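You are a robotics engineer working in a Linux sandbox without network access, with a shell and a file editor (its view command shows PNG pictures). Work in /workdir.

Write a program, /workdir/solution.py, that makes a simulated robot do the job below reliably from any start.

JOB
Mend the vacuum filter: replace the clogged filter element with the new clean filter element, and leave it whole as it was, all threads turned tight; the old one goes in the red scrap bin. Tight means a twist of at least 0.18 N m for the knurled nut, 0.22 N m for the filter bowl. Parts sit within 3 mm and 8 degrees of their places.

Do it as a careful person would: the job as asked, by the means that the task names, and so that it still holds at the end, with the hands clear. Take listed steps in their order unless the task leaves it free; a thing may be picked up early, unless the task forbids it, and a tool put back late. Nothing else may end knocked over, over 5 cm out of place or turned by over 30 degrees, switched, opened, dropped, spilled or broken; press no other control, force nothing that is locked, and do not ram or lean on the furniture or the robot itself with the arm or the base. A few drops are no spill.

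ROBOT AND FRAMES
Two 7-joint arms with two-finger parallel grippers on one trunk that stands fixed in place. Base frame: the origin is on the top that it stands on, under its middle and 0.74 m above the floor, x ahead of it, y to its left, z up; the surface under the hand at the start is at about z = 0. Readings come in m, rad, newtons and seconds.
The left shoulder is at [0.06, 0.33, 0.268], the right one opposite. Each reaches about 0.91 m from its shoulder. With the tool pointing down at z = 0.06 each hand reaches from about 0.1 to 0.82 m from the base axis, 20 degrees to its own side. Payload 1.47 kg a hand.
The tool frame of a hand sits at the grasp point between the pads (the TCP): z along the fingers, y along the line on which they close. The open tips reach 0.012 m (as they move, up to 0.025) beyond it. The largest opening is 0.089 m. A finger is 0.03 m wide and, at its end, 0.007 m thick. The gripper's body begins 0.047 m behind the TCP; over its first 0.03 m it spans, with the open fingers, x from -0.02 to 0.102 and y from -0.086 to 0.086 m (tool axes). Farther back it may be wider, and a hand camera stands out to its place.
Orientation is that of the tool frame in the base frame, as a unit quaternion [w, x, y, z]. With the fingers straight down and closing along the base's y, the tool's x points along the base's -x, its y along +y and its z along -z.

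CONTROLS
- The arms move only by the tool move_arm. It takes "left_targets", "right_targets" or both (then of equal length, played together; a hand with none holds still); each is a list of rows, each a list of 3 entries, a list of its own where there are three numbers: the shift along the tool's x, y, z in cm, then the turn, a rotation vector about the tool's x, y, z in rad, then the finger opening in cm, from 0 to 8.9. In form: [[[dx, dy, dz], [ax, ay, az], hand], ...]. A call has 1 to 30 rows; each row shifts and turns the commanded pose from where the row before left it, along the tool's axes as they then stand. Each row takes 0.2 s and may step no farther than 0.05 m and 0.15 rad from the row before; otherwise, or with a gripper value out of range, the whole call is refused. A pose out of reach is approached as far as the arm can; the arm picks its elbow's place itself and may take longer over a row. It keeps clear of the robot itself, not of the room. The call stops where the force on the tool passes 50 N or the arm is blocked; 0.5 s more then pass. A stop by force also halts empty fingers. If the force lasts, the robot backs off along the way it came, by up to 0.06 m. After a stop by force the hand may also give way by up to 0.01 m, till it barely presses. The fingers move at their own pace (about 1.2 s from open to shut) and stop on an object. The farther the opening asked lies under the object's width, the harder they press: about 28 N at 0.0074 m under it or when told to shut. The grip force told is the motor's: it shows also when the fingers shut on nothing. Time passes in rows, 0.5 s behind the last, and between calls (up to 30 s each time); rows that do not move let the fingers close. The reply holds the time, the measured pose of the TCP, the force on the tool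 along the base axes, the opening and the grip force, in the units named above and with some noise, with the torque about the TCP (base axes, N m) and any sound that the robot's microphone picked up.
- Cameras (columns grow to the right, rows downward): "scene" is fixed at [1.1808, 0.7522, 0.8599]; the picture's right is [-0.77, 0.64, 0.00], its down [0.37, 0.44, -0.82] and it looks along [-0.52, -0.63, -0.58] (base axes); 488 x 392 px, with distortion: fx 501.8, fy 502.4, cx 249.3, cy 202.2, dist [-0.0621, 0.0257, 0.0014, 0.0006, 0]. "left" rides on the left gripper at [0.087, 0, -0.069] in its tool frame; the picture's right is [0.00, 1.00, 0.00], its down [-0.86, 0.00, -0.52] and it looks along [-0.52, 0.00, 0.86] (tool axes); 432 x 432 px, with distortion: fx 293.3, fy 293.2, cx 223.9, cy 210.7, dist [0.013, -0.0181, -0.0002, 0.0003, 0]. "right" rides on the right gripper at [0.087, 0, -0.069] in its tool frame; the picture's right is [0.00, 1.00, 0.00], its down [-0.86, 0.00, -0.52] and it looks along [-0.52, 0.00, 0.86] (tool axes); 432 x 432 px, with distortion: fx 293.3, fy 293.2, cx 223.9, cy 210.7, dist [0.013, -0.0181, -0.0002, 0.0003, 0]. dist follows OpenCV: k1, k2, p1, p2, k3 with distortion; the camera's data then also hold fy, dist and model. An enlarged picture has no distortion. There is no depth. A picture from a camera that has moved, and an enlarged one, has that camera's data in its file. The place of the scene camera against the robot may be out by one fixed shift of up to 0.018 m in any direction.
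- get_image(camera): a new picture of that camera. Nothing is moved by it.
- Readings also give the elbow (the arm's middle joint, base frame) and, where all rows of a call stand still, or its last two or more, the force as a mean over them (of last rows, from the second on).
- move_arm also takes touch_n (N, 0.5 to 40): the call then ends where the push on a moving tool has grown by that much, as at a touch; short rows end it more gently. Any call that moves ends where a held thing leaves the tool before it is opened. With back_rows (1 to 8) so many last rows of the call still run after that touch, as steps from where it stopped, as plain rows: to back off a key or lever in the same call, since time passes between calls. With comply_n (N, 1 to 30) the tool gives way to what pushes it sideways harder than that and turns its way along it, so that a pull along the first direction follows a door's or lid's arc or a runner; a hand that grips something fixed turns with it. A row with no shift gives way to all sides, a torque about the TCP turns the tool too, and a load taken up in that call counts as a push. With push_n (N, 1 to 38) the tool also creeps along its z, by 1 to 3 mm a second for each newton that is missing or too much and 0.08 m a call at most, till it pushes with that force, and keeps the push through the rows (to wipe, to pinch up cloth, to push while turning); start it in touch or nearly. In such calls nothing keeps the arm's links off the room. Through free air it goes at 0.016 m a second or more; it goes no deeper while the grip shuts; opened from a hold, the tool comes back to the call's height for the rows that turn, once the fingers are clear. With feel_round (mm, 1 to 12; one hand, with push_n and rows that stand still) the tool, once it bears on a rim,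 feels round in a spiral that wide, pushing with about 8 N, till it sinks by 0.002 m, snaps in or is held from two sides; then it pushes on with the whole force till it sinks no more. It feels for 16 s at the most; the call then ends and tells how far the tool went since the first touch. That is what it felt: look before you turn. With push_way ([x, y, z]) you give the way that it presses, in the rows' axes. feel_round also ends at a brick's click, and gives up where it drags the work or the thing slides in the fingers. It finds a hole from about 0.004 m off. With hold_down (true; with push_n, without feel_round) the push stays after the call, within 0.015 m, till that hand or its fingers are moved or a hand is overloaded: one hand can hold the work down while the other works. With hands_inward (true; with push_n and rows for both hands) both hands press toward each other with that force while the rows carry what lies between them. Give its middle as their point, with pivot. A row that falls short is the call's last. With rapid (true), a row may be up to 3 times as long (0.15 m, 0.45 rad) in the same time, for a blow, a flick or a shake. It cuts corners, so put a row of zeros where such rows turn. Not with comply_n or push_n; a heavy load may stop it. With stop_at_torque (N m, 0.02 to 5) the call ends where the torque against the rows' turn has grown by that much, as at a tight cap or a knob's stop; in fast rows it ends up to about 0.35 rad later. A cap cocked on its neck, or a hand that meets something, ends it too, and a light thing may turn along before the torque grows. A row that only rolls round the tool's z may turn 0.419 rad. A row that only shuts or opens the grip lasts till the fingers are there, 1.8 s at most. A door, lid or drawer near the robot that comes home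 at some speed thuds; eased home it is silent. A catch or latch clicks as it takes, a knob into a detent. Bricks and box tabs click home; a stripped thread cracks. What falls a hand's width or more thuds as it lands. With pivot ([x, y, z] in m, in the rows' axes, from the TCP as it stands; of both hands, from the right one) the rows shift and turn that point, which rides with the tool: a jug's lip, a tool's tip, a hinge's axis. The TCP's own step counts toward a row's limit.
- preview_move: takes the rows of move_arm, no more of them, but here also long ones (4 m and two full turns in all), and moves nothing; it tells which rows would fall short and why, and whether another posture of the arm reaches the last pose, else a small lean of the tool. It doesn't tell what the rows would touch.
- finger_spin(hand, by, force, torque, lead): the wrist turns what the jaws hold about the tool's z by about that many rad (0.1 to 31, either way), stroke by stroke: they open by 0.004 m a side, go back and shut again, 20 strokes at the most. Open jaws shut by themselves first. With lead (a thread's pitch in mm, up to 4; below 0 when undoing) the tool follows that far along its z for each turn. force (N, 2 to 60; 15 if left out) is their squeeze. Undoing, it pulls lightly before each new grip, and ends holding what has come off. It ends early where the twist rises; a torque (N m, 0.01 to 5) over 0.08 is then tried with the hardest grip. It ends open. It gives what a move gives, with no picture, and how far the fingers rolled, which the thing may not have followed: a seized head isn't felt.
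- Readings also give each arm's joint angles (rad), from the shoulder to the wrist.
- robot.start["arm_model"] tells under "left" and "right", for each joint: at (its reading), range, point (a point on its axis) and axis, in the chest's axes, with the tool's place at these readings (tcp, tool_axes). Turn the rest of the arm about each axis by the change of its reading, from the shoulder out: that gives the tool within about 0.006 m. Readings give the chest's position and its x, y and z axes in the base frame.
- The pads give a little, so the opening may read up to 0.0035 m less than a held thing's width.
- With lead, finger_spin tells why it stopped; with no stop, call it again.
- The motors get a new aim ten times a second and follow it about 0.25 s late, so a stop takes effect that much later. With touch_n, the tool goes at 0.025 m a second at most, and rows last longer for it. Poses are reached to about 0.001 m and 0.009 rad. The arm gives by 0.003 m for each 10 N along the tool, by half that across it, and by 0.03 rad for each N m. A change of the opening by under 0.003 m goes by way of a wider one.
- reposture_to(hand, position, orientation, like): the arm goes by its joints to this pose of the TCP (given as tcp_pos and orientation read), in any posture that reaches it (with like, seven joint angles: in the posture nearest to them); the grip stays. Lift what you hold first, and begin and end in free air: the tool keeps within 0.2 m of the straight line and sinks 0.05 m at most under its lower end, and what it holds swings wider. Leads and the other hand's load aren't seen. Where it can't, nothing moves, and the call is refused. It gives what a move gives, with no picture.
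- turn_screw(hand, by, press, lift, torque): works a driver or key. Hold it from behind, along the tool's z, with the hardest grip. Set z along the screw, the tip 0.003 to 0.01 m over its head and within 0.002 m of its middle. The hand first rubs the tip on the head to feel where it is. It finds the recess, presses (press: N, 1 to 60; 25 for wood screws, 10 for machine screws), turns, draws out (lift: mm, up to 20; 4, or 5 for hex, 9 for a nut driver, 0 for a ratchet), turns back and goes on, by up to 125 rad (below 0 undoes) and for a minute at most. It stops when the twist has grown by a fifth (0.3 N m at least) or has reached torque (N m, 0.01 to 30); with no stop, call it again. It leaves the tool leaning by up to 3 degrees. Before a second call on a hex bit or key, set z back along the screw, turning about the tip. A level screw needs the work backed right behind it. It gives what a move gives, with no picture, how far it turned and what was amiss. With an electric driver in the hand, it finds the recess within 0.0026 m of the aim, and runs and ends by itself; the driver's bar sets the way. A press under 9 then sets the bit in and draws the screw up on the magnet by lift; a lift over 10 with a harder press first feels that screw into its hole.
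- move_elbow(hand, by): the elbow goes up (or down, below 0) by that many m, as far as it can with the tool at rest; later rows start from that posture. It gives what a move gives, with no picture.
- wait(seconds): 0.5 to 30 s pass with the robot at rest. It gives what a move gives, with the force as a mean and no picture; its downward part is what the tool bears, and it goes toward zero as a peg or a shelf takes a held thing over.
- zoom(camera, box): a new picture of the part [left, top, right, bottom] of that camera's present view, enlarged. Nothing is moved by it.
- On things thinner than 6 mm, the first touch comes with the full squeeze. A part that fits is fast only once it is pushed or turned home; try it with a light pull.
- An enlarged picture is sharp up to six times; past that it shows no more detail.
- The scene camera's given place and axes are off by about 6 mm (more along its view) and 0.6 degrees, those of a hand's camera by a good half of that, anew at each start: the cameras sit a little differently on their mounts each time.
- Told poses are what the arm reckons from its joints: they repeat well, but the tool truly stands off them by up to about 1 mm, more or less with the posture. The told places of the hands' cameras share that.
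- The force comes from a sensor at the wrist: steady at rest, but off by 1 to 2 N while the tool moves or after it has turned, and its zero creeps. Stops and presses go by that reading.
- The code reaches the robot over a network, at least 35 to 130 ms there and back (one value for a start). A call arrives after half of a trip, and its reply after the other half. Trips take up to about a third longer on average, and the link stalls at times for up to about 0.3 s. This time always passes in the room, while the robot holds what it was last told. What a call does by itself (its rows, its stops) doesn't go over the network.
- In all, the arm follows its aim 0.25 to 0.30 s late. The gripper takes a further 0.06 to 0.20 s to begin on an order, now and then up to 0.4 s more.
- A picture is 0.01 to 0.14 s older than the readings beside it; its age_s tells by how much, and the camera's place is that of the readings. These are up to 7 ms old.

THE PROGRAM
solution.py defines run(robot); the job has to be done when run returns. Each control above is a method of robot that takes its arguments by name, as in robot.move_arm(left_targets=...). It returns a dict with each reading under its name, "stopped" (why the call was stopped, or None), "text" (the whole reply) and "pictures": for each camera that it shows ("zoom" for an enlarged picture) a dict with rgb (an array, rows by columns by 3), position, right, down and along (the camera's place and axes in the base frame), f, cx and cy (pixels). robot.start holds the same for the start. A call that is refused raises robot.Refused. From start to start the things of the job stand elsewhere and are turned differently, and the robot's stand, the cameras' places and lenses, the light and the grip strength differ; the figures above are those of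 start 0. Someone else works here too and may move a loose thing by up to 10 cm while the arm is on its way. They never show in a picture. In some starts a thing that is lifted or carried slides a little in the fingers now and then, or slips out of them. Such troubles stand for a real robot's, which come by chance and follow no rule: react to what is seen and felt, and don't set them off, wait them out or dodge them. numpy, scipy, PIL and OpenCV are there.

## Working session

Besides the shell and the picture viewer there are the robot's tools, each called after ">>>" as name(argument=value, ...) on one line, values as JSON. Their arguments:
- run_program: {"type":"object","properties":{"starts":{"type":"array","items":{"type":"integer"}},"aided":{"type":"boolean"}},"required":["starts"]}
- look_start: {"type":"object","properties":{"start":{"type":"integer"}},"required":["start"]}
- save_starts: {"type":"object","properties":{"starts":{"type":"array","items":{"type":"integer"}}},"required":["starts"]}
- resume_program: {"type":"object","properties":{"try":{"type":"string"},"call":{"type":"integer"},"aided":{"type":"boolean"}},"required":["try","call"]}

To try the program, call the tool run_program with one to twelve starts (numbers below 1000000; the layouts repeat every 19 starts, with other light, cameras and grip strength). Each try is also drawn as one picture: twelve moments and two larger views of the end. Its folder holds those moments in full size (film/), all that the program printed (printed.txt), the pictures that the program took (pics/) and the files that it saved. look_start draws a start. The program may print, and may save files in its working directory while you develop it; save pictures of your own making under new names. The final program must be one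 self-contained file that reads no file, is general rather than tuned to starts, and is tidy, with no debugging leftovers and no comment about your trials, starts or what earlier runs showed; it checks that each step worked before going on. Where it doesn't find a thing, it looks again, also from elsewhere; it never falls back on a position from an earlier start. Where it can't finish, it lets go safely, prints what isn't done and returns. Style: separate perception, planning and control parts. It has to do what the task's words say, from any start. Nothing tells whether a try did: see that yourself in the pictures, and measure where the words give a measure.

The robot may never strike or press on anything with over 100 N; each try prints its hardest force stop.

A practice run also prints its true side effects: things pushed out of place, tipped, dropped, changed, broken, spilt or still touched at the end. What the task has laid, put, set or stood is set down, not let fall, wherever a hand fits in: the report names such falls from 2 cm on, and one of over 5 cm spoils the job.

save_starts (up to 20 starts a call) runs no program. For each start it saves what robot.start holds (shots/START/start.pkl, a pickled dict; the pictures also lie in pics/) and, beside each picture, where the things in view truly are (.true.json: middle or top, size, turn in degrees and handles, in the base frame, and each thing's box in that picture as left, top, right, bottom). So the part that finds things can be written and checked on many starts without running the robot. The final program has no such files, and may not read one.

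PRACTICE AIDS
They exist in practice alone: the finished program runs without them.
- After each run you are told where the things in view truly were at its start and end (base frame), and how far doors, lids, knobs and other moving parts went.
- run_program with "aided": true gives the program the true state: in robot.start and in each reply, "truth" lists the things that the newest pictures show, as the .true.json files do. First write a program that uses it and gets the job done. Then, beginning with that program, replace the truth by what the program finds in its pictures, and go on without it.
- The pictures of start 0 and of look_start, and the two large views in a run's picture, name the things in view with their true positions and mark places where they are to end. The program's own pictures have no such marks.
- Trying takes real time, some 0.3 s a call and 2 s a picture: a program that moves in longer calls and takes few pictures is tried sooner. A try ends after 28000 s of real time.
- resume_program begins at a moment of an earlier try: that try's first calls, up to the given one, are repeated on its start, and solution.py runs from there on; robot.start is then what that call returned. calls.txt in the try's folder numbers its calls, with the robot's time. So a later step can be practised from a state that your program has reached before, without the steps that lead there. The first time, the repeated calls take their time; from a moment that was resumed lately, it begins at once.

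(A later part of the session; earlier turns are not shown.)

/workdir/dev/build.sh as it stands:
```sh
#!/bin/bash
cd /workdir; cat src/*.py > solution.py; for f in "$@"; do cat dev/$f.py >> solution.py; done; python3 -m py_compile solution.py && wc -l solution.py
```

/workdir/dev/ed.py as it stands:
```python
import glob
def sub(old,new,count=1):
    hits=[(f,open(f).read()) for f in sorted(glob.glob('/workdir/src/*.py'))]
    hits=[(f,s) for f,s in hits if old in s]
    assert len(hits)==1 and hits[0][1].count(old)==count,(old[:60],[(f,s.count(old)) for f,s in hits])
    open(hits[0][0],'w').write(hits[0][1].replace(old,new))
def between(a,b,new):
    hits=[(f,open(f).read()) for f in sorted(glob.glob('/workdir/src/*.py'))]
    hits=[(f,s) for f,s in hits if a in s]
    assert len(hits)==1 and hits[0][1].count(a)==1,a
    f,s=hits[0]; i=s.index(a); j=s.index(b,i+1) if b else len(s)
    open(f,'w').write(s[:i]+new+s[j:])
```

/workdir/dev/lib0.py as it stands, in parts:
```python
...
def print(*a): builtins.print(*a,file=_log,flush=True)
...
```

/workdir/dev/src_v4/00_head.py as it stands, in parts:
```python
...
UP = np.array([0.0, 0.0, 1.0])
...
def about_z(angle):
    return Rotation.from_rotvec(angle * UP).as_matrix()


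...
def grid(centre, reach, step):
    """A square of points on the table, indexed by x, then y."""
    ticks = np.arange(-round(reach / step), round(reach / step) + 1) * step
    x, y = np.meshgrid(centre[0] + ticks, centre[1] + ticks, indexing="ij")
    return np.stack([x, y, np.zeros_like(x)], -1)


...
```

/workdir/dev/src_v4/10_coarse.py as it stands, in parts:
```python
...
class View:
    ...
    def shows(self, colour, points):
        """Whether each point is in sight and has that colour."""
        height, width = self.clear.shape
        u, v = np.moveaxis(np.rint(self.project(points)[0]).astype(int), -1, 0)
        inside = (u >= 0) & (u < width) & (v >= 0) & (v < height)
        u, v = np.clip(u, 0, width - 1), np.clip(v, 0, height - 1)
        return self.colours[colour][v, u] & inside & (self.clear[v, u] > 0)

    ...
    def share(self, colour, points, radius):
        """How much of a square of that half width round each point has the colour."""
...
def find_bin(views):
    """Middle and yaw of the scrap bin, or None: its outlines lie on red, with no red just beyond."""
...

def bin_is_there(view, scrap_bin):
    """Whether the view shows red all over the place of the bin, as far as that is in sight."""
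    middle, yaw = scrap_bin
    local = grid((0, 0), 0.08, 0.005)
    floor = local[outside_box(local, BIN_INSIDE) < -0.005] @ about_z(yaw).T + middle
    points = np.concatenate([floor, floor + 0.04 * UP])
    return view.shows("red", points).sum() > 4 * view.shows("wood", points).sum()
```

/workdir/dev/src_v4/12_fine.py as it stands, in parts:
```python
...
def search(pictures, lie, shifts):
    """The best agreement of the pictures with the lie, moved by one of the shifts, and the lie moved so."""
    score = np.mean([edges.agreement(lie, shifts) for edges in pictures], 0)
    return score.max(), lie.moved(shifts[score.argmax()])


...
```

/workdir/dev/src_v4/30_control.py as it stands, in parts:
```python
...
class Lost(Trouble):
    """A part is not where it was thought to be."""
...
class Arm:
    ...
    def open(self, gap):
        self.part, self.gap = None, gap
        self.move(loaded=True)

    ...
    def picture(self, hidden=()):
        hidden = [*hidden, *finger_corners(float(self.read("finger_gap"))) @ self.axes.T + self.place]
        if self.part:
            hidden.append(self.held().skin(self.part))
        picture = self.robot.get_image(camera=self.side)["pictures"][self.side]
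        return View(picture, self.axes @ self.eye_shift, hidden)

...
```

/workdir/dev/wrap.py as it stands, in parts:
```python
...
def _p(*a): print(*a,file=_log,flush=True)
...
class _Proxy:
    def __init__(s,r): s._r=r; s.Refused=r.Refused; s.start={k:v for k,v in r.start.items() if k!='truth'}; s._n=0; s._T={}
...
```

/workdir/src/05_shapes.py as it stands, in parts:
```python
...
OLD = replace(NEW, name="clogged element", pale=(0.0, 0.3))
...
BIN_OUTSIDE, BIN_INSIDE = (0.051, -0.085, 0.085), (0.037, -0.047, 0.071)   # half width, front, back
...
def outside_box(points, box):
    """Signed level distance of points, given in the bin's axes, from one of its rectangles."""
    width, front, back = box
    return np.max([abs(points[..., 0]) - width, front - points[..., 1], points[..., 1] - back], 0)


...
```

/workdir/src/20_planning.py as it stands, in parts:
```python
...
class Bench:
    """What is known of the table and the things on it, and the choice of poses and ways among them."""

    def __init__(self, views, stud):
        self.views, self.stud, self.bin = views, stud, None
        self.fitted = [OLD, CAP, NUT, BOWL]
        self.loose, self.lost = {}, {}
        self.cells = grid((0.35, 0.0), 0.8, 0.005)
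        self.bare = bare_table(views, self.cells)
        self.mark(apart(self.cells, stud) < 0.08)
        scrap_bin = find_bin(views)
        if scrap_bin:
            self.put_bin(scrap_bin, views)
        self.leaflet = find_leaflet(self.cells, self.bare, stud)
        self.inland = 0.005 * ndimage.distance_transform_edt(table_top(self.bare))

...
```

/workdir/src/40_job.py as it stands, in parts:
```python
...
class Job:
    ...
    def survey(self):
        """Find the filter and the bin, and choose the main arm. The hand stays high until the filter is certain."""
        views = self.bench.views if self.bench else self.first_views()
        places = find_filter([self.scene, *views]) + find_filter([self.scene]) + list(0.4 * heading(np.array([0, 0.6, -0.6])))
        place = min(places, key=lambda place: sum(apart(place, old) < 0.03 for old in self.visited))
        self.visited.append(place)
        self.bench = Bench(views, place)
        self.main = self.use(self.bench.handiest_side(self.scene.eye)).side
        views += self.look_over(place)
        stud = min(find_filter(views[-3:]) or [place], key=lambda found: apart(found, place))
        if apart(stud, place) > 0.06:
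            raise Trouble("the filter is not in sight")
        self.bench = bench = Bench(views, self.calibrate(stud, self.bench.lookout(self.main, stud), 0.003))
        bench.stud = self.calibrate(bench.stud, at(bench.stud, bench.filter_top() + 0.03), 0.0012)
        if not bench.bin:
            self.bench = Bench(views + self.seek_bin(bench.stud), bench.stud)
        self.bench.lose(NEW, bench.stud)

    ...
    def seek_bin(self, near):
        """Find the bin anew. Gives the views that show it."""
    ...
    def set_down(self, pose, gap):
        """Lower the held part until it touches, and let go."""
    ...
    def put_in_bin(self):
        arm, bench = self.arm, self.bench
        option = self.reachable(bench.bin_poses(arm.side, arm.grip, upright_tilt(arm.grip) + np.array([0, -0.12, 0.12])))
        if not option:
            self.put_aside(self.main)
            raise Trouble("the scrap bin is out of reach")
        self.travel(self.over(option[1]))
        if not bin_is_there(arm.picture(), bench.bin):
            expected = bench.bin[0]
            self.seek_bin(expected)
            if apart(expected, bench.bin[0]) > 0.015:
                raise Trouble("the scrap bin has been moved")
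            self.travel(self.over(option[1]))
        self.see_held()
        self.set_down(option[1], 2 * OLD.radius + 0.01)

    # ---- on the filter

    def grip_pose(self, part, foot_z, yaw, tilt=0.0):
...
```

View /workdir/dev/m.png

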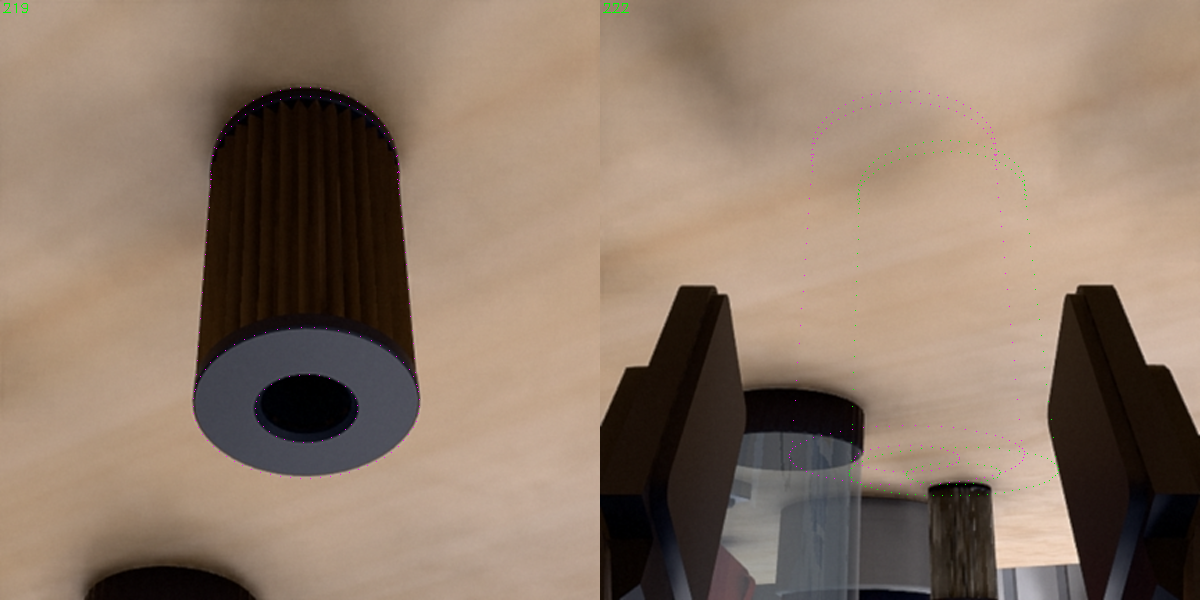

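```bash
cd /workdir && cat > dev/tq.py <<'EOF'
import sys,glob,re
for d in sorted(glob.glob('/workdir/runs/'+sys.argv[1])):
    out=[];cur=None;last=0
    for l in open(d+'/log.txt'):
        m=re.search(r'Tz (-?[\d.]+)',l)
        if l.startswith('>> wind_up'): cur=[l.split('[')[1].split()[-1][:-1],last,[]]
        elif '= wind_up' in l: out.append(f"{cur[0]} {'ok' if 'True' in l else 'no'} {max(cur[2])-cur[1]:.2f}/{len(cur[2])}"); cur=None
        elif m:
            last=float(m.group(1))
            if cur: cur[2].append(last)
    print(d[-12:],' | '.join(out))
EOF
python3 dev/tq.py '035*'; grep -H '^!!' runs/0{27,30,32,35}*/log.txt | sed 's/runs.//; s/.log.txt//' | cut -c1-130
```

```text
035_start228 nut no 0.22/13 | nut ok 0.35/15 | bowl ok 0.55/3
035_start229 nut no 0.02/4 | nut no 0.34/15 | nut ok 0.37/3 | bowl ok 0.79/4
035_start230 nut no 0.01/4 | nut no 0.34/15 | nut no 0.36/15 | nut ok 0.39/2 | bowl ok 0.52/3
035_start231 nut ok 0.33/15 | bowl ok 0.46/3
035_start232 nut ok 0.34/15 | bowl ok 0.55/4
035_start233 nut ok 0.36/15 | bowl ok 0.63/4
035_start234 nut no 0.04/4 | nut ok 0.29/15 | bowl ok 0.46/5
035_start235 nut no 0.05/4 | nut no 0.14/4 | nut ok 0.53/2 | bowl no 0.08/4 | bowl ok 0.75/2
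035_start236 nut no 0.12/4 | nut ok 0.29/15 | bowl ok 0.82/3
035_start237 nut ok 0.27/15 | bowl ok 0.64/4
035_start238 nut no 0.05/4 | nut ok 0.32/15 | bowl ok 0.73/3
035_start239 nut ok 0.38/8 | bowl ok 0.58/3
027_start190:!! put_aside Lost('the knurled nut slipped out of the fingers')
027_start190:!! examine Trouble('the left arm did not get where it was sent')
027_start190:!! locate Trouble('the left arm did not get where it was sent')
027_start190:!! locate Trouble('the left arm did not get where it was sent')
027_start190:!! locate Trouble('the left arm did not get where it was sent')
027_start190:!! locate Trouble('the left arm did not get where it was sent')
027_start190:!! locate Trouble('the left arm did not get where it was sent')
027_start190:!! locate Trouble('the left arm did not get where it was sent')
027_start190:!! locate Trouble('the left arm did not get where it was sent')
027_start190:!! stand_clear Trouble('the left arm did not get where it was sent')
027_start195:!! put_on Lost('the filter bowl slipped out of the fingers')
027_start196:!! put_aside Trouble('the right arm did not get where it was sent')
027_start196:!! set_down Lost('the baffle cap slipped out of the fingers')
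027_start196:!! set_down Lost('the baffle cap slipped out of the fingers')
027_start196:!! pick_up Lost('the knurled nut slipped out of the fingers')
027_start196:!! examine Trouble('the right arm did not get where it was sent')
027_start196:!! locate Trouble('the right arm did not get where it was sent')
027_start196:!! locate Trouble('the right arm did not get where it was sent')
027_start196:!! locate Trouble('the right arm did not get where it was sent')
027_start196:!! locate Trouble('the right arm did not get where it was sent')
027_start196:!! locate Trouble('the right arm did not get where it was sent')
027_start196:!! locate Trouble('the right arm did not get where it was sent')
027_start196:!! stand_clear Trouble('the right arm did not get where it was sent')
027_start201:!! pick_up Lost('the baffle cap is not where it was')
027_start208:!! pick_up Lost('the clogged element is not where it was')
030_start209:!! pick_up Lost('the baffle cap is not where it was')
030_start217:!! pick_up Lost('the baffle cap is not where it was')
030_start217:!! pick_up Lost('the filter bowl slipped out of the fingers')
032_start212:!! put_aside Lost('the clean element slipped out of the fingers')
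032_start219:!! set_down Lost('the knurled nut slipped out of the fingers')
032_start219:!! put_in_bin Lost('the clogged element slipped out of the fingers')
032_start219:!! pick_up Trouble('the fingers do not get round the clogged element')
032_start219:!! pick_up Lost('the clogged element is not between the fingers')
032_start219:!! pick_up Lost('the clogged element is not where it was')
032_start219:!! pick_up Lost('the clogged element is not where it was')
032_start219:!! pick_up Lost('the clogged element is not where it was')
032_start219:!! pick_up Lost('the clogged element is not where it was')
032_start219:!! pick_up Lost('the clogged element is not where it was')
032_start221:!! pick_up Lost('the knurled nut slipped out of the fingers')
032_start227:!! pick_up Lost('the knurled nut is not where it was')
035_start232:!! put_on Lost('the knurled nut slipped out of the fingers')
035_start235:!! pick_up Lost('the clogged element is not where it was')
035_start239:!! put_on Lost('the knurled nut slipped out of the fingers')
```

```bash
cd /workdir/dev && cp -r ../src src_v5 && cat > e42.py <<'EOF'
from ed import *
between('''def bin_is_there(view, scrap_bin):''',None,'''def bin_floor(scrap_bin):
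    """Points all over the floor of the bin."""
    middle, yaw = scrap_bin
    local = grid((0, 0), 0.08, 0.005)
    return local[outside_box(local, BIN_INSIDE) < -0.005] @ about_z(yaw).T + middle


def bin_is_there(view, scrap_bin):
    """Whether the view shows red all over the place of the bin, as far as that is in sight."""
    points = bin_floor(scrap_bin) + np.array([0, 0.04])[:, None, None] * UP
    return view.shows("red", points).sum() > 4 * view.shows("wood", points).sum()


def bin_is_filled(view, scrap_bin):
    """Whether the view shows something of an element's colour and size in the bin."""
    return view.share(OLD.colour, bin_floor(scrap_bin) + OLD.radius * UP, 0.01).max() > 0.5
''')
sub('''        self.set_down(option[1], 2 * OLD.radius + 0.01)
''','''        self.set_down(option[1], 2 * OLD.radius + 0.01)
        if not bin_is_filled(arm.picture(), bench.bin):
            raise Lost(OLD, "is not in the bin")
''')
sub('''    def __init__(self, views, stud):''','''    def __init__(self, views, stud, scrap_bin=None):''')
sub('''        scrap_bin = find_bin(views)
        if scrap_bin:''','''        scrap_bin = scrap_bin or find_bin(views)
        if scrap_bin:''')
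sub('''            self.bench = Bench(views + self.seek_bin(bench.stud), bench.stud)''','''            views = views + self.seek_bin(bench.stud)
            self.bench = Bench(views, bench.stud, bench.bin)''')
EOF
python3 e42.py; cat >> wrap.py <<'EOF'
_bif=bin_is_filled
def bin_is_filled(view,b):
    _p('  = filled',view.share(OLD.colour, bin_floor(b) + OLD.radius * UP, 0.01).max()); return _bif(view,b)
EOF
cd ..; dev/build.sh wrap
```

```text
1841 solution.py
```

>>> run_program(starts=[240,241,242,243,244,245,246,247,253,254,250,257])

```text
start 240: the program ran to its end; ended at 598 s after 367 calls; force stops 0; side effects: none; picture: runs/036_start240/film.png
truly, at the start (base frame, m): clean filter element middle [0.351, -0.197, 0.028], turned 36.0 degrees; baffle cap middle [0.39, 0.03, 0.1], turned -90.0 degrees; knurled nut middle [0.39, 0.03, 0.114], turned -90.0 degrees; filter bowl middle [0.39, 0.03, 0.088], turned -90.0 degrees; clogged filter element middle [0.39, 0.03, 0.07], turned -90.0 degrees; red scrap bin top [0.263, 0.193, 0.003], turned -128.0 degrees; red scrap bin middle [0.253, 0.201, 0.038], turned -128.0 degrees; leaflet middle [0.698, 0.007, 0.133], turned -87.0 degrees
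truly, at the end (base frame, m): clean filter element middle [0.39, 0.03, 0.07], turned 57.0 degrees; baffle cap middle [0.39, 0.03, 0.1], turned -97.0 degrees; knurled nut middle [0.39, 0.03, 0.114], turned 85.0 degrees; filter bowl middle [0.39, 0.03, 0.088], turned 46.0 degrees; clogged filter element middle [0.268, 0.189, 0.031], turned 143.0 degrees; red scrap bin top [0.263, 0.193, 0.003], turned -128.0 degrees; red scrap bin middle [0.253, 0.201, 0.038], turned -128.0 degrees; leaflet middle [0.698, 0.007, 0.133], turned -87.0 degrees
The element is changed, nut and bowl are tight, and the old element is in the bin.

start 241: the program ran to its end; ended at 607 s after 372 calls; force stops 0; side effects: none; picture: runs/036_start241/film.png
truly, at the start (base frame, m): clean filter element middle [0.471, -0.062, 0.028], turned -112.0 degrees; baffle cap middle [0.58, -0.04, 0.1], turned 180.0 degrees; knurled nut middle [0.58, -0.04, 0.114], turned 180.0 degrees; filter bowl middle [0.58, -0.04, 0.088], turned 180.0 degrees; clogged filter element middle [0.58, -0.04, 0.07], turned -180.0 degrees; red scrap bin top [0.749, 0.053, 0.003], turned -159.0 degrees; leaflet middle [0.538, -0.303, 0.133], turned -174.0 degrees
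truly, at the end (base frame, m): clean filter element middle [0.58, -0.04, 0.07], turned -91.0 degrees; baffle cap middle [0.58, -0.04, 0.1], turned -153.0 degrees; knurled nut middle [0.58, -0.04, 0.114], turned 18.0 degrees; filter bowl middle [0.58, -0.04, 0.088], turned -51.0 degrees; clogged filter element middle [0.741, 0.084, 0.031], turned -107.0 degrees; red scrap bin top [0.749, 0.053, 0.003], turned -159.0 degrees; red scrap bin middle [0.744, 0.066, 0.038], turned -159.0 degrees; leaflet middle [0.538, -0.303, 0.133], turned -174.0 degrees
!! pick_up the clean element is not where it was
The element is changed, nut and bowl are tight, and the old element is in the bin.

start 242: the program ran to its end; ended at 513 s after 318 calls; force stops 1, the hardest at 50 N; side effects: none; picture: runs/036_start242/film.png
truly, at the start (base frame, m): clean filter element middle [0.402, -0.211, 0.028], turned 16.0 degrees; baffle cap middle [0.39, -0.07, 0.1], turned -90.0 degrees; knurled nut middle [0.39, -0.07, 0.114], turned -90.0 degrees; filter bowl middle [0.39, -0.07, 0.088], turned -90.0 degrees; clogged filter element middle [0.39, -0.07, 0.07], turned -90.0 degrees; red scrap bin top [0.268, 0.176, 0.003], turned -93.0 degrees; leaflet middle [0.594, -0.022, 0.133], turned -94.0 degrees; red scrap bin middle [0.255, 0.177, 0.038], turned -93.0 degrees
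truly, at the end (base frame, m): clean filter element middle [0.39, -0.07, 0.07], turned -70.0 degrees; baffle cap middle [0.391, -0.07, 0.1], turned -144.0 degrees; knurled nut middle [0.39, -0.07, 0.114], turned 120.0 degrees; filter bowl middle [0.39, -0.07, 0.088], turned 54.0 degrees; clogged filter element middle [0.306, 0.164, 0.031], turned -178.0 degrees; red scrap bin top [0.268, 0.176, 0.003], turned -93.0 degrees; leaflet middle [0.594, -0.022, 0.133], turned -94.0 degrees; red scrap bin middle [0.255, 0.177, 0.038], turned -93.0 degrees
!! set_down the clogged element slipped out of the fingers
The element is changed, nut and bowl are tight, and the old element is in the bin.

start 243: the program ran to its end; ended at 714 s after 406 calls; force stops 0; side effects: none; picture: runs/036_start243/film.png
truly, at the start (base frame, m): clean filter element middle [0.204, -0.167, 0.028], turned 8.0 degrees; baffle cap middle [0.24, -0.02, 0.1], turned -90.0 degrees; knurled nut middle [0.24, -0.02, 0.114], turned -90.0 degrees; filter bowl middle [0.24, -0.02, 0.088], turned -90.0 degrees; clogged filter element middle [0.24, -0.02, 0.07], turned -90.0 degrees; red scrap bin top [0.186, 0.17, 0.003], turned -87.0 degrees; leaflet middle [0.537, 0.0, 0.133], turned -98.0 degrees; red scrap bin middle [0.173, 0.17, 0.038], turned -87.0 degrees
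truly, at the end (base frame, m): clean filter element middle [0.24, -0.02, 0.07], turned -40.0 degrees; baffle cap middle [0.24, -0.02, 0.1], turned 177.0 degrees; knurled nut middle [0.24, -0.02, 0.114], turned 104.0 degrees; filter bowl middle [0.333, -0.181, 0.028], turned 82.0 degrees; clogged filter element middle [0.193, 0.17, 0.031], turned 69.0 degrees; red scrap bin top [0.186, 0.17, 0.003], turned -87.0 degrees; leaflet middle [0.537, 0.0, 0.133], turned -98.0 degrees
!! put_on the knurled nut has slid in the fingers
!! put_on the filter bowl does not go on
!! put_on the filter bowl does not go on
!! put_on the filter bowl does not go on
!! put_on the filter bowl does not go on
!! put_on the filter bowl does not go on
!! put_on the filter bowl does not go on
!! put_on the filter bowl does not go on
!! put_on the filter bowl does not go on
Stopped because the filter bowl does not go on. Not done: fit the filter bowl; take the hand away.

start 244: the program ran to its end; ended at 529 s after 325 calls; force stops 0; side effects: none; picture: runs/036_start244/film.png
truly, at the start (base frame, m): clean filter element middle [0.481, -0.087, 0.028], turned 172.0 degrees; baffle cap middle [0.58, -0.04, 0.1], turned 180.0 degrees; knurled nut middle [0.58, -0.04, 0.114], turned 180.0 degrees; filter bowl middle [0.58, -0.04, 0.088], turned 180.0 degrees; clogged filter element middle [0.58, -0.04, 0.07], turned -180.0 degrees; red scrap bin top [0.751, 0.065, 0.003], turned -159.0 degrees; leaflet middle [0.636, -0.286, 0.133], turned -164.0 degrees
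truly, at the end (base frame, m): clean filter element middle [0.58, -0.04, 0.07], turned -177.0 degrees; baffle cap middle [0.58, -0.04, 0.1], turned -152.0 degrees; knurled nut middle [0.58, -0.04, 0.114], turned 22.0 degrees; filter bowl middle [0.58, -0.04, 0.088], turned -49.0 degrees; clogged filter element middle [0.76, 0.063, 0.031], turned 91.0 degrees; red scrap bin top [0.751, 0.065, 0.003], turned -159.0 degrees; red scrap bin middle [0.746, 0.077, 0.038], turned -159.0 degrees; leaflet middle [0.636, -0.286, 0.133], turned -164.0 degrees
!! pick_up the baffle cap is not where it was
The element is changed, nut and bowl are tight, and the old element is in the bin.

start 245: the program ran to its end; ended at 489 s after 305 calls; force stops 0; side effects: none; picture: runs/036_start245/film.png
truly, at the start (base frame, m): clean filter element middle [0.392, -0.205, 0.028], turned 96.0 degrees; baffle cap middle [0.39, -0.07, 0.1], turned -90.0 degrees; knurled nut middle [0.39, -0.07, 0.114], turned -90.0 degrees; filter bowl middle [0.39, -0.07, 0.088], turned -90.0 degrees; clogged filter element middle [0.39, -0.07, 0.07], turned -90.0 degrees; red scrap bin top [0.33, 0.196, 0.003], turned -56.0 degrees; red scrap bin middle [0.319, 0.189, 0.038], turned -56.0 degrees; leaflet middle [0.676, -0.112, 0.133], turned -99.0 degrees
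truly, at the end (base frame, m): clean filter element middle [0.39, -0.07, 0.07], turned 114.0 degrees; baffle cap middle [0.39, -0.07, 0.1], turned -89.0 degrees; knurled nut middle [0.39, -0.07, 0.114], turned 115.0 degrees; filter bowl middle [0.39, -0.07, 0.088], turned 58.0 degrees; clogged filter element middle [0.333, 0.2, 0.031], turned -133.0 degrees; red scrap bin top [0.33, 0.196, 0.003], turned -56.0 degrees; leaflet middle [0.676, -0.112, 0.133], turned -99.0 degrees; red scrap bin middle [0.319, 0.189, 0.038], turned -56.0 degrees
The element is changed, nut and bowl are tight, and the old element is in the bin.

start 246: the program ran to its end; ended at 568 s after 350 calls; force stops 0; side effects: none; picture: runs/036_start246/film.png
truly, at the start (base frame, m): clean filter element middle [0.47, -0.062, 0.028], turned -159.0 degrees; baffle cap middle [0.58, -0.04, 0.1], turned 180.0 degrees; knurled nut middle [0.58, -0.04, 0.114], turned 180.0 degrees; filter bowl middle [0.58, -0.04, 0.088], turned 180.0 degrees; clogged filter element middle [0.58, -0.04, 0.07], turned -180.0 degrees; red scrap bin top [0.861, 0.05, 0.003], turned 163.0 degrees; leaflet middle [0.629, -0.257, 0.133], turned -169.0 degrees
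truly, at the end (base frame, m): clean filter element middle [0.58, -0.04, 0.07], turned 61.0 degrees; baffle cap middle [0.58, -0.04, 0.1], turned 143.0 degrees; knurled nut middle [0.58, -0.04, 0.114], turned -52.0 degrees; filter bowl middle [0.58, -0.04, 0.088], turned -48.0 degrees; clogged filter element middle [0.868, 0.055, 0.031], turned 112.0 degrees; red scrap bin top [0.861, 0.05, 0.003], turned 163.0 degrees; leaflet middle [0.629, -0.257, 0.133], turned -169.0 degrees; red scrap bin middle [0.865, 0.063, 0.038], turned 163.0 degrees
The element is changed, nut and bowl are tight, and the old element is in the bin.

start 247: the program ran to its end; ended at 74 s after 56 calls; force stops 0; side effects: none; picture: runs/036_start247/film.png
truly, at the start (base frame, m): clean filter element middle [0.459, -0.031, 0.028], turned 105.0 degrees; baffle cap middle [0.58, -0.04, 0.1], turned 180.0 degrees; knurled nut middle [0.58, -0.04, 0.114], turned 180.0 degrees; filter bowl middle [0.58, -0.04, 0.088], turned 180.0 degrees; clogged filter element middle [0.58, -0.04, 0.07], turned -180.0 degrees; red scrap bin top [0.705, 0.075, 0.003], turned 162.0 degrees
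truly, at the end (base frame, m): clean filter element middle [0.459, -0.031, 0.028], turned 105.0 degrees; baffle cap middle [0.58, -0.04, 0.1], turned 180.0 degrees; knurled nut middle [0.58, -0.04, 0.114], turned 180.0 degrees; filter bowl middle [0.58, -0.04, 0.088], turned 180.0 degrees; clogged filter element middle [0.58, -0.04, 0.07], turned -180.0 degrees; red scrap bin top [0.705, 0.075, 0.003], turned 162.0 degrees
!! first_views the right arm did not get where it was sent
!! first_views the right arm did not get where it was sent
!! first_views the right arm did not get where it was sent
!! first_views the right arm did not get where it was sent
!! first_views the right arm did not get where it was sent
!! first_views the right arm did not get where it was sent
!! first_views the right arm did not get where it was sent
!! first_views the right arm did not get where it was sent
Stopped because the right arm did not get where it was sent. Not done: find the filter and the scrap bin; find the clean element; take off the filter bowl; take off the knurled nut; take off the baffle cap; put the clogged element in the bin; fit the clean element; fit the baffle cap; fit the knurled nut; fit the filter bowl; take the hand away.

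start 253: the program ran to its end; ended at 637 s after 359 calls; force stops 0; side effects: none; picture: runs/036_start253/film.png
truly, at the start (base frame, m): clean filter element middle [0.441, 0.005, 0.028], turned 81.0 degrees; baffle cap middle [0.58, -0.04, 0.1], turned 180.0 degrees; knurled nut middle [0.58, -0.04, 0.114], turned 180.0 degrees; filter bowl middle [0.58, -0.04, 0.088], turned 180.0 degrees; clogged filter element middle [0.58, -0.04, 0.07], turned -180.0 degrees; red scrap bin top [0.809, -0.001, 0.003], turned -149.0 degrees; leaflet middle [0.703, -0.243, 0.133], turned 171.0 degrees
truly, at the end (base frame, m): clean filter element middle [0.58, -0.04, 0.07], turned 90.0 degrees; baffle cap middle [0.58, -0.04, 0.1], turned -152.0 degrees; knurled nut middle [0.58, -0.04, 0.114], turned 18.0 degrees; filter bowl middle [0.58, -0.04, 0.088], turned -49.0 degrees; clogged filter element middle [0.802, 0.032, 0.031], turned -155.0 degrees; leaflet middle [0.703, -0.243, 0.133], turned 171.0 degrees; red scrap bin middle [0.803, 0.01, 0.038], turned -149.0 degrees
!! take_off the right arm did not get where it was sent
!! scrap the right arm did not get where it was sent
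!! scrap the right arm did not get where it was sent
!! scrap the right arm did not get where it was sent
The element is changed, nut and bowl are tight, and the old element is in the bin.

start 254: the program ran to its end; ended at 825 s after 464 calls; force stops 0; side effects: none; picture: runs/036_start254/film.png
truly, at the start (base frame, m): clean filter element middle [0.031, -0.082, 0.028], turned 27.0 degrees; baffle cap middle [0.14, 0.08, 0.1], turned -90.0 degrees; knurled nut middle [0.14, 0.08, 0.114], turned -90.0 degrees; filter bowl middle [0.14, 0.08, 0.088], turned -90.0 degrees; clogged filter element middle [0.14, 0.08, 0.07], turned -90.0 degrees; leaflet middle [0.39, 0.2, 0.133], turned -96.0 degrees
truly, at the end (base frame, m): clean filter element middle [0.14, 0.08, 0.07], turned -49.0 degrees; baffle cap middle [0.14, 0.08, 0.1], turned -69.0 degrees; knurled nut middle [0.14, 0.08, 0.114], turned 54.0 degrees; filter bowl middle [0.14, 0.08, 0.088], turned 63.0 degrees; clogged filter element middle [0.02, 0.204, 0.031], turned -114.0 degrees; red scrap bin top [0.021, 0.201, 0.003], turned -82.0 degrees; red scrap bin middle [0.008, 0.199, 0.038], turned -82.0 degrees; leaflet middle [0.39, 0.2, 0.133], turned -96.0 degrees
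!! lift the clean element slipped out of the fingers
!! pick_up the clean element is not where it was
!! put_on the knurled nut slipped out of the fingers
The element is changed, nut and bowl are tight, and the old element is in the bin.

start 250: the program ran to its end; ended at 639 s after 392 calls; force stops 0; side effects: none; picture: runs/036_start250/film.png
truly, at the start (base frame, m): clean filter element middle [0.163, -0.254, 0.028], turned -131.0 degrees; baffle cap middle [0.29, -0.07, 0.1], turned -90.0 degrees; knurled nut middle [0.29, -0.07, 0.114], turned -90.0 degrees; filter bowl middle [0.29, -0.07, 0.088], turned -90.0 degrees; clogged filter element middle [0.29, -0.07, 0.07], turned -90.0 degrees; red scrap bin top [0.238, 0.216, 0.003], turned -117.0 degrees; leaflet middle [0.546, 0.027, 0.133], turned -109.0 degrees; red scrap bin middle [0.227, 0.222, 0.038], turned -117.0 degrees
truly, at the end (base frame, m): clean filter element middle [0.29, -0.07, 0.07], turned -119.0 degrees; baffle cap middle [0.29, -0.07, 0.1], turned -89.0 degrees; knurled nut middle [0.29, -0.07, 0.114], turned 106.0 degrees; filter bowl middle [0.29, -0.07, 0.088], turned 57.0 degrees; clogged filter element middle [0.244, 0.214, 0.031], turned 145.0 degrees; red scrap bin top [0.238, 0.216, 0.003], turned -117.0 degrees; leaflet middle [0.546, 0.027, 0.133], turned -109.0 degrees; red scrap bin middle [0.227, 0.222, 0.038], turned -117.0 degrees
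!! set_down the clogged element slipped out of the fingers
The element is changed, nut and bowl are tight, and the old element is in the bin.

start 257: the program ran to its end; ended at 547 s after 323 calls; force stops 0; side effects: none; picture: runs/036_start257/film.png
truly, at the start (base frame, m): clean filter element middle [0.24, -0.178, 0.028], turned 14.0 degrees; baffle cap middle [0.29, -0.07, 0.1], turned -90.0 degrees; knurled nut middle [0.29, -0.07, 0.114], turned -90.0 degrees; filter bowl middle [0.29, -0.07, 0.088], turned -90.0 degrees; clogged filter element middle [0.29, -0.07, 0.07], turned -90.0 degrees; leaflet middle [0.52, -0.075, 0.133], turned -108.0 degrees; red scrap bin middle [0.215, 0.152, 0.038], turned -90.0 degrees
truly, at the end (base frame, m): clean filter element middle [0.29, -0.069, 0.07], turned 23.0 degrees; baffle cap middle [0.29, -0.07, 0.1], turned -89.0 degrees; knurled nut middle [0.29, -0.07, 0.114], turned 114.0 degrees; filter bowl middle [0.29, -0.07, 0.088], turned 53.0 degrees; clogged filter element middle [0.235, 0.149, 0.031], turned 166.0 degrees; red scrap bin top [0.228, 0.152, 0.003], turned -90.0 degrees; leaflet middle [0.52, -0.075, 0.133], turned -108.0 degrees; red scrap bin middle [0.215, 0.152, 0.038], turned -90.0 degrees
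The element is changed, nut and bowl are tight, and the old element is in the bin.
```

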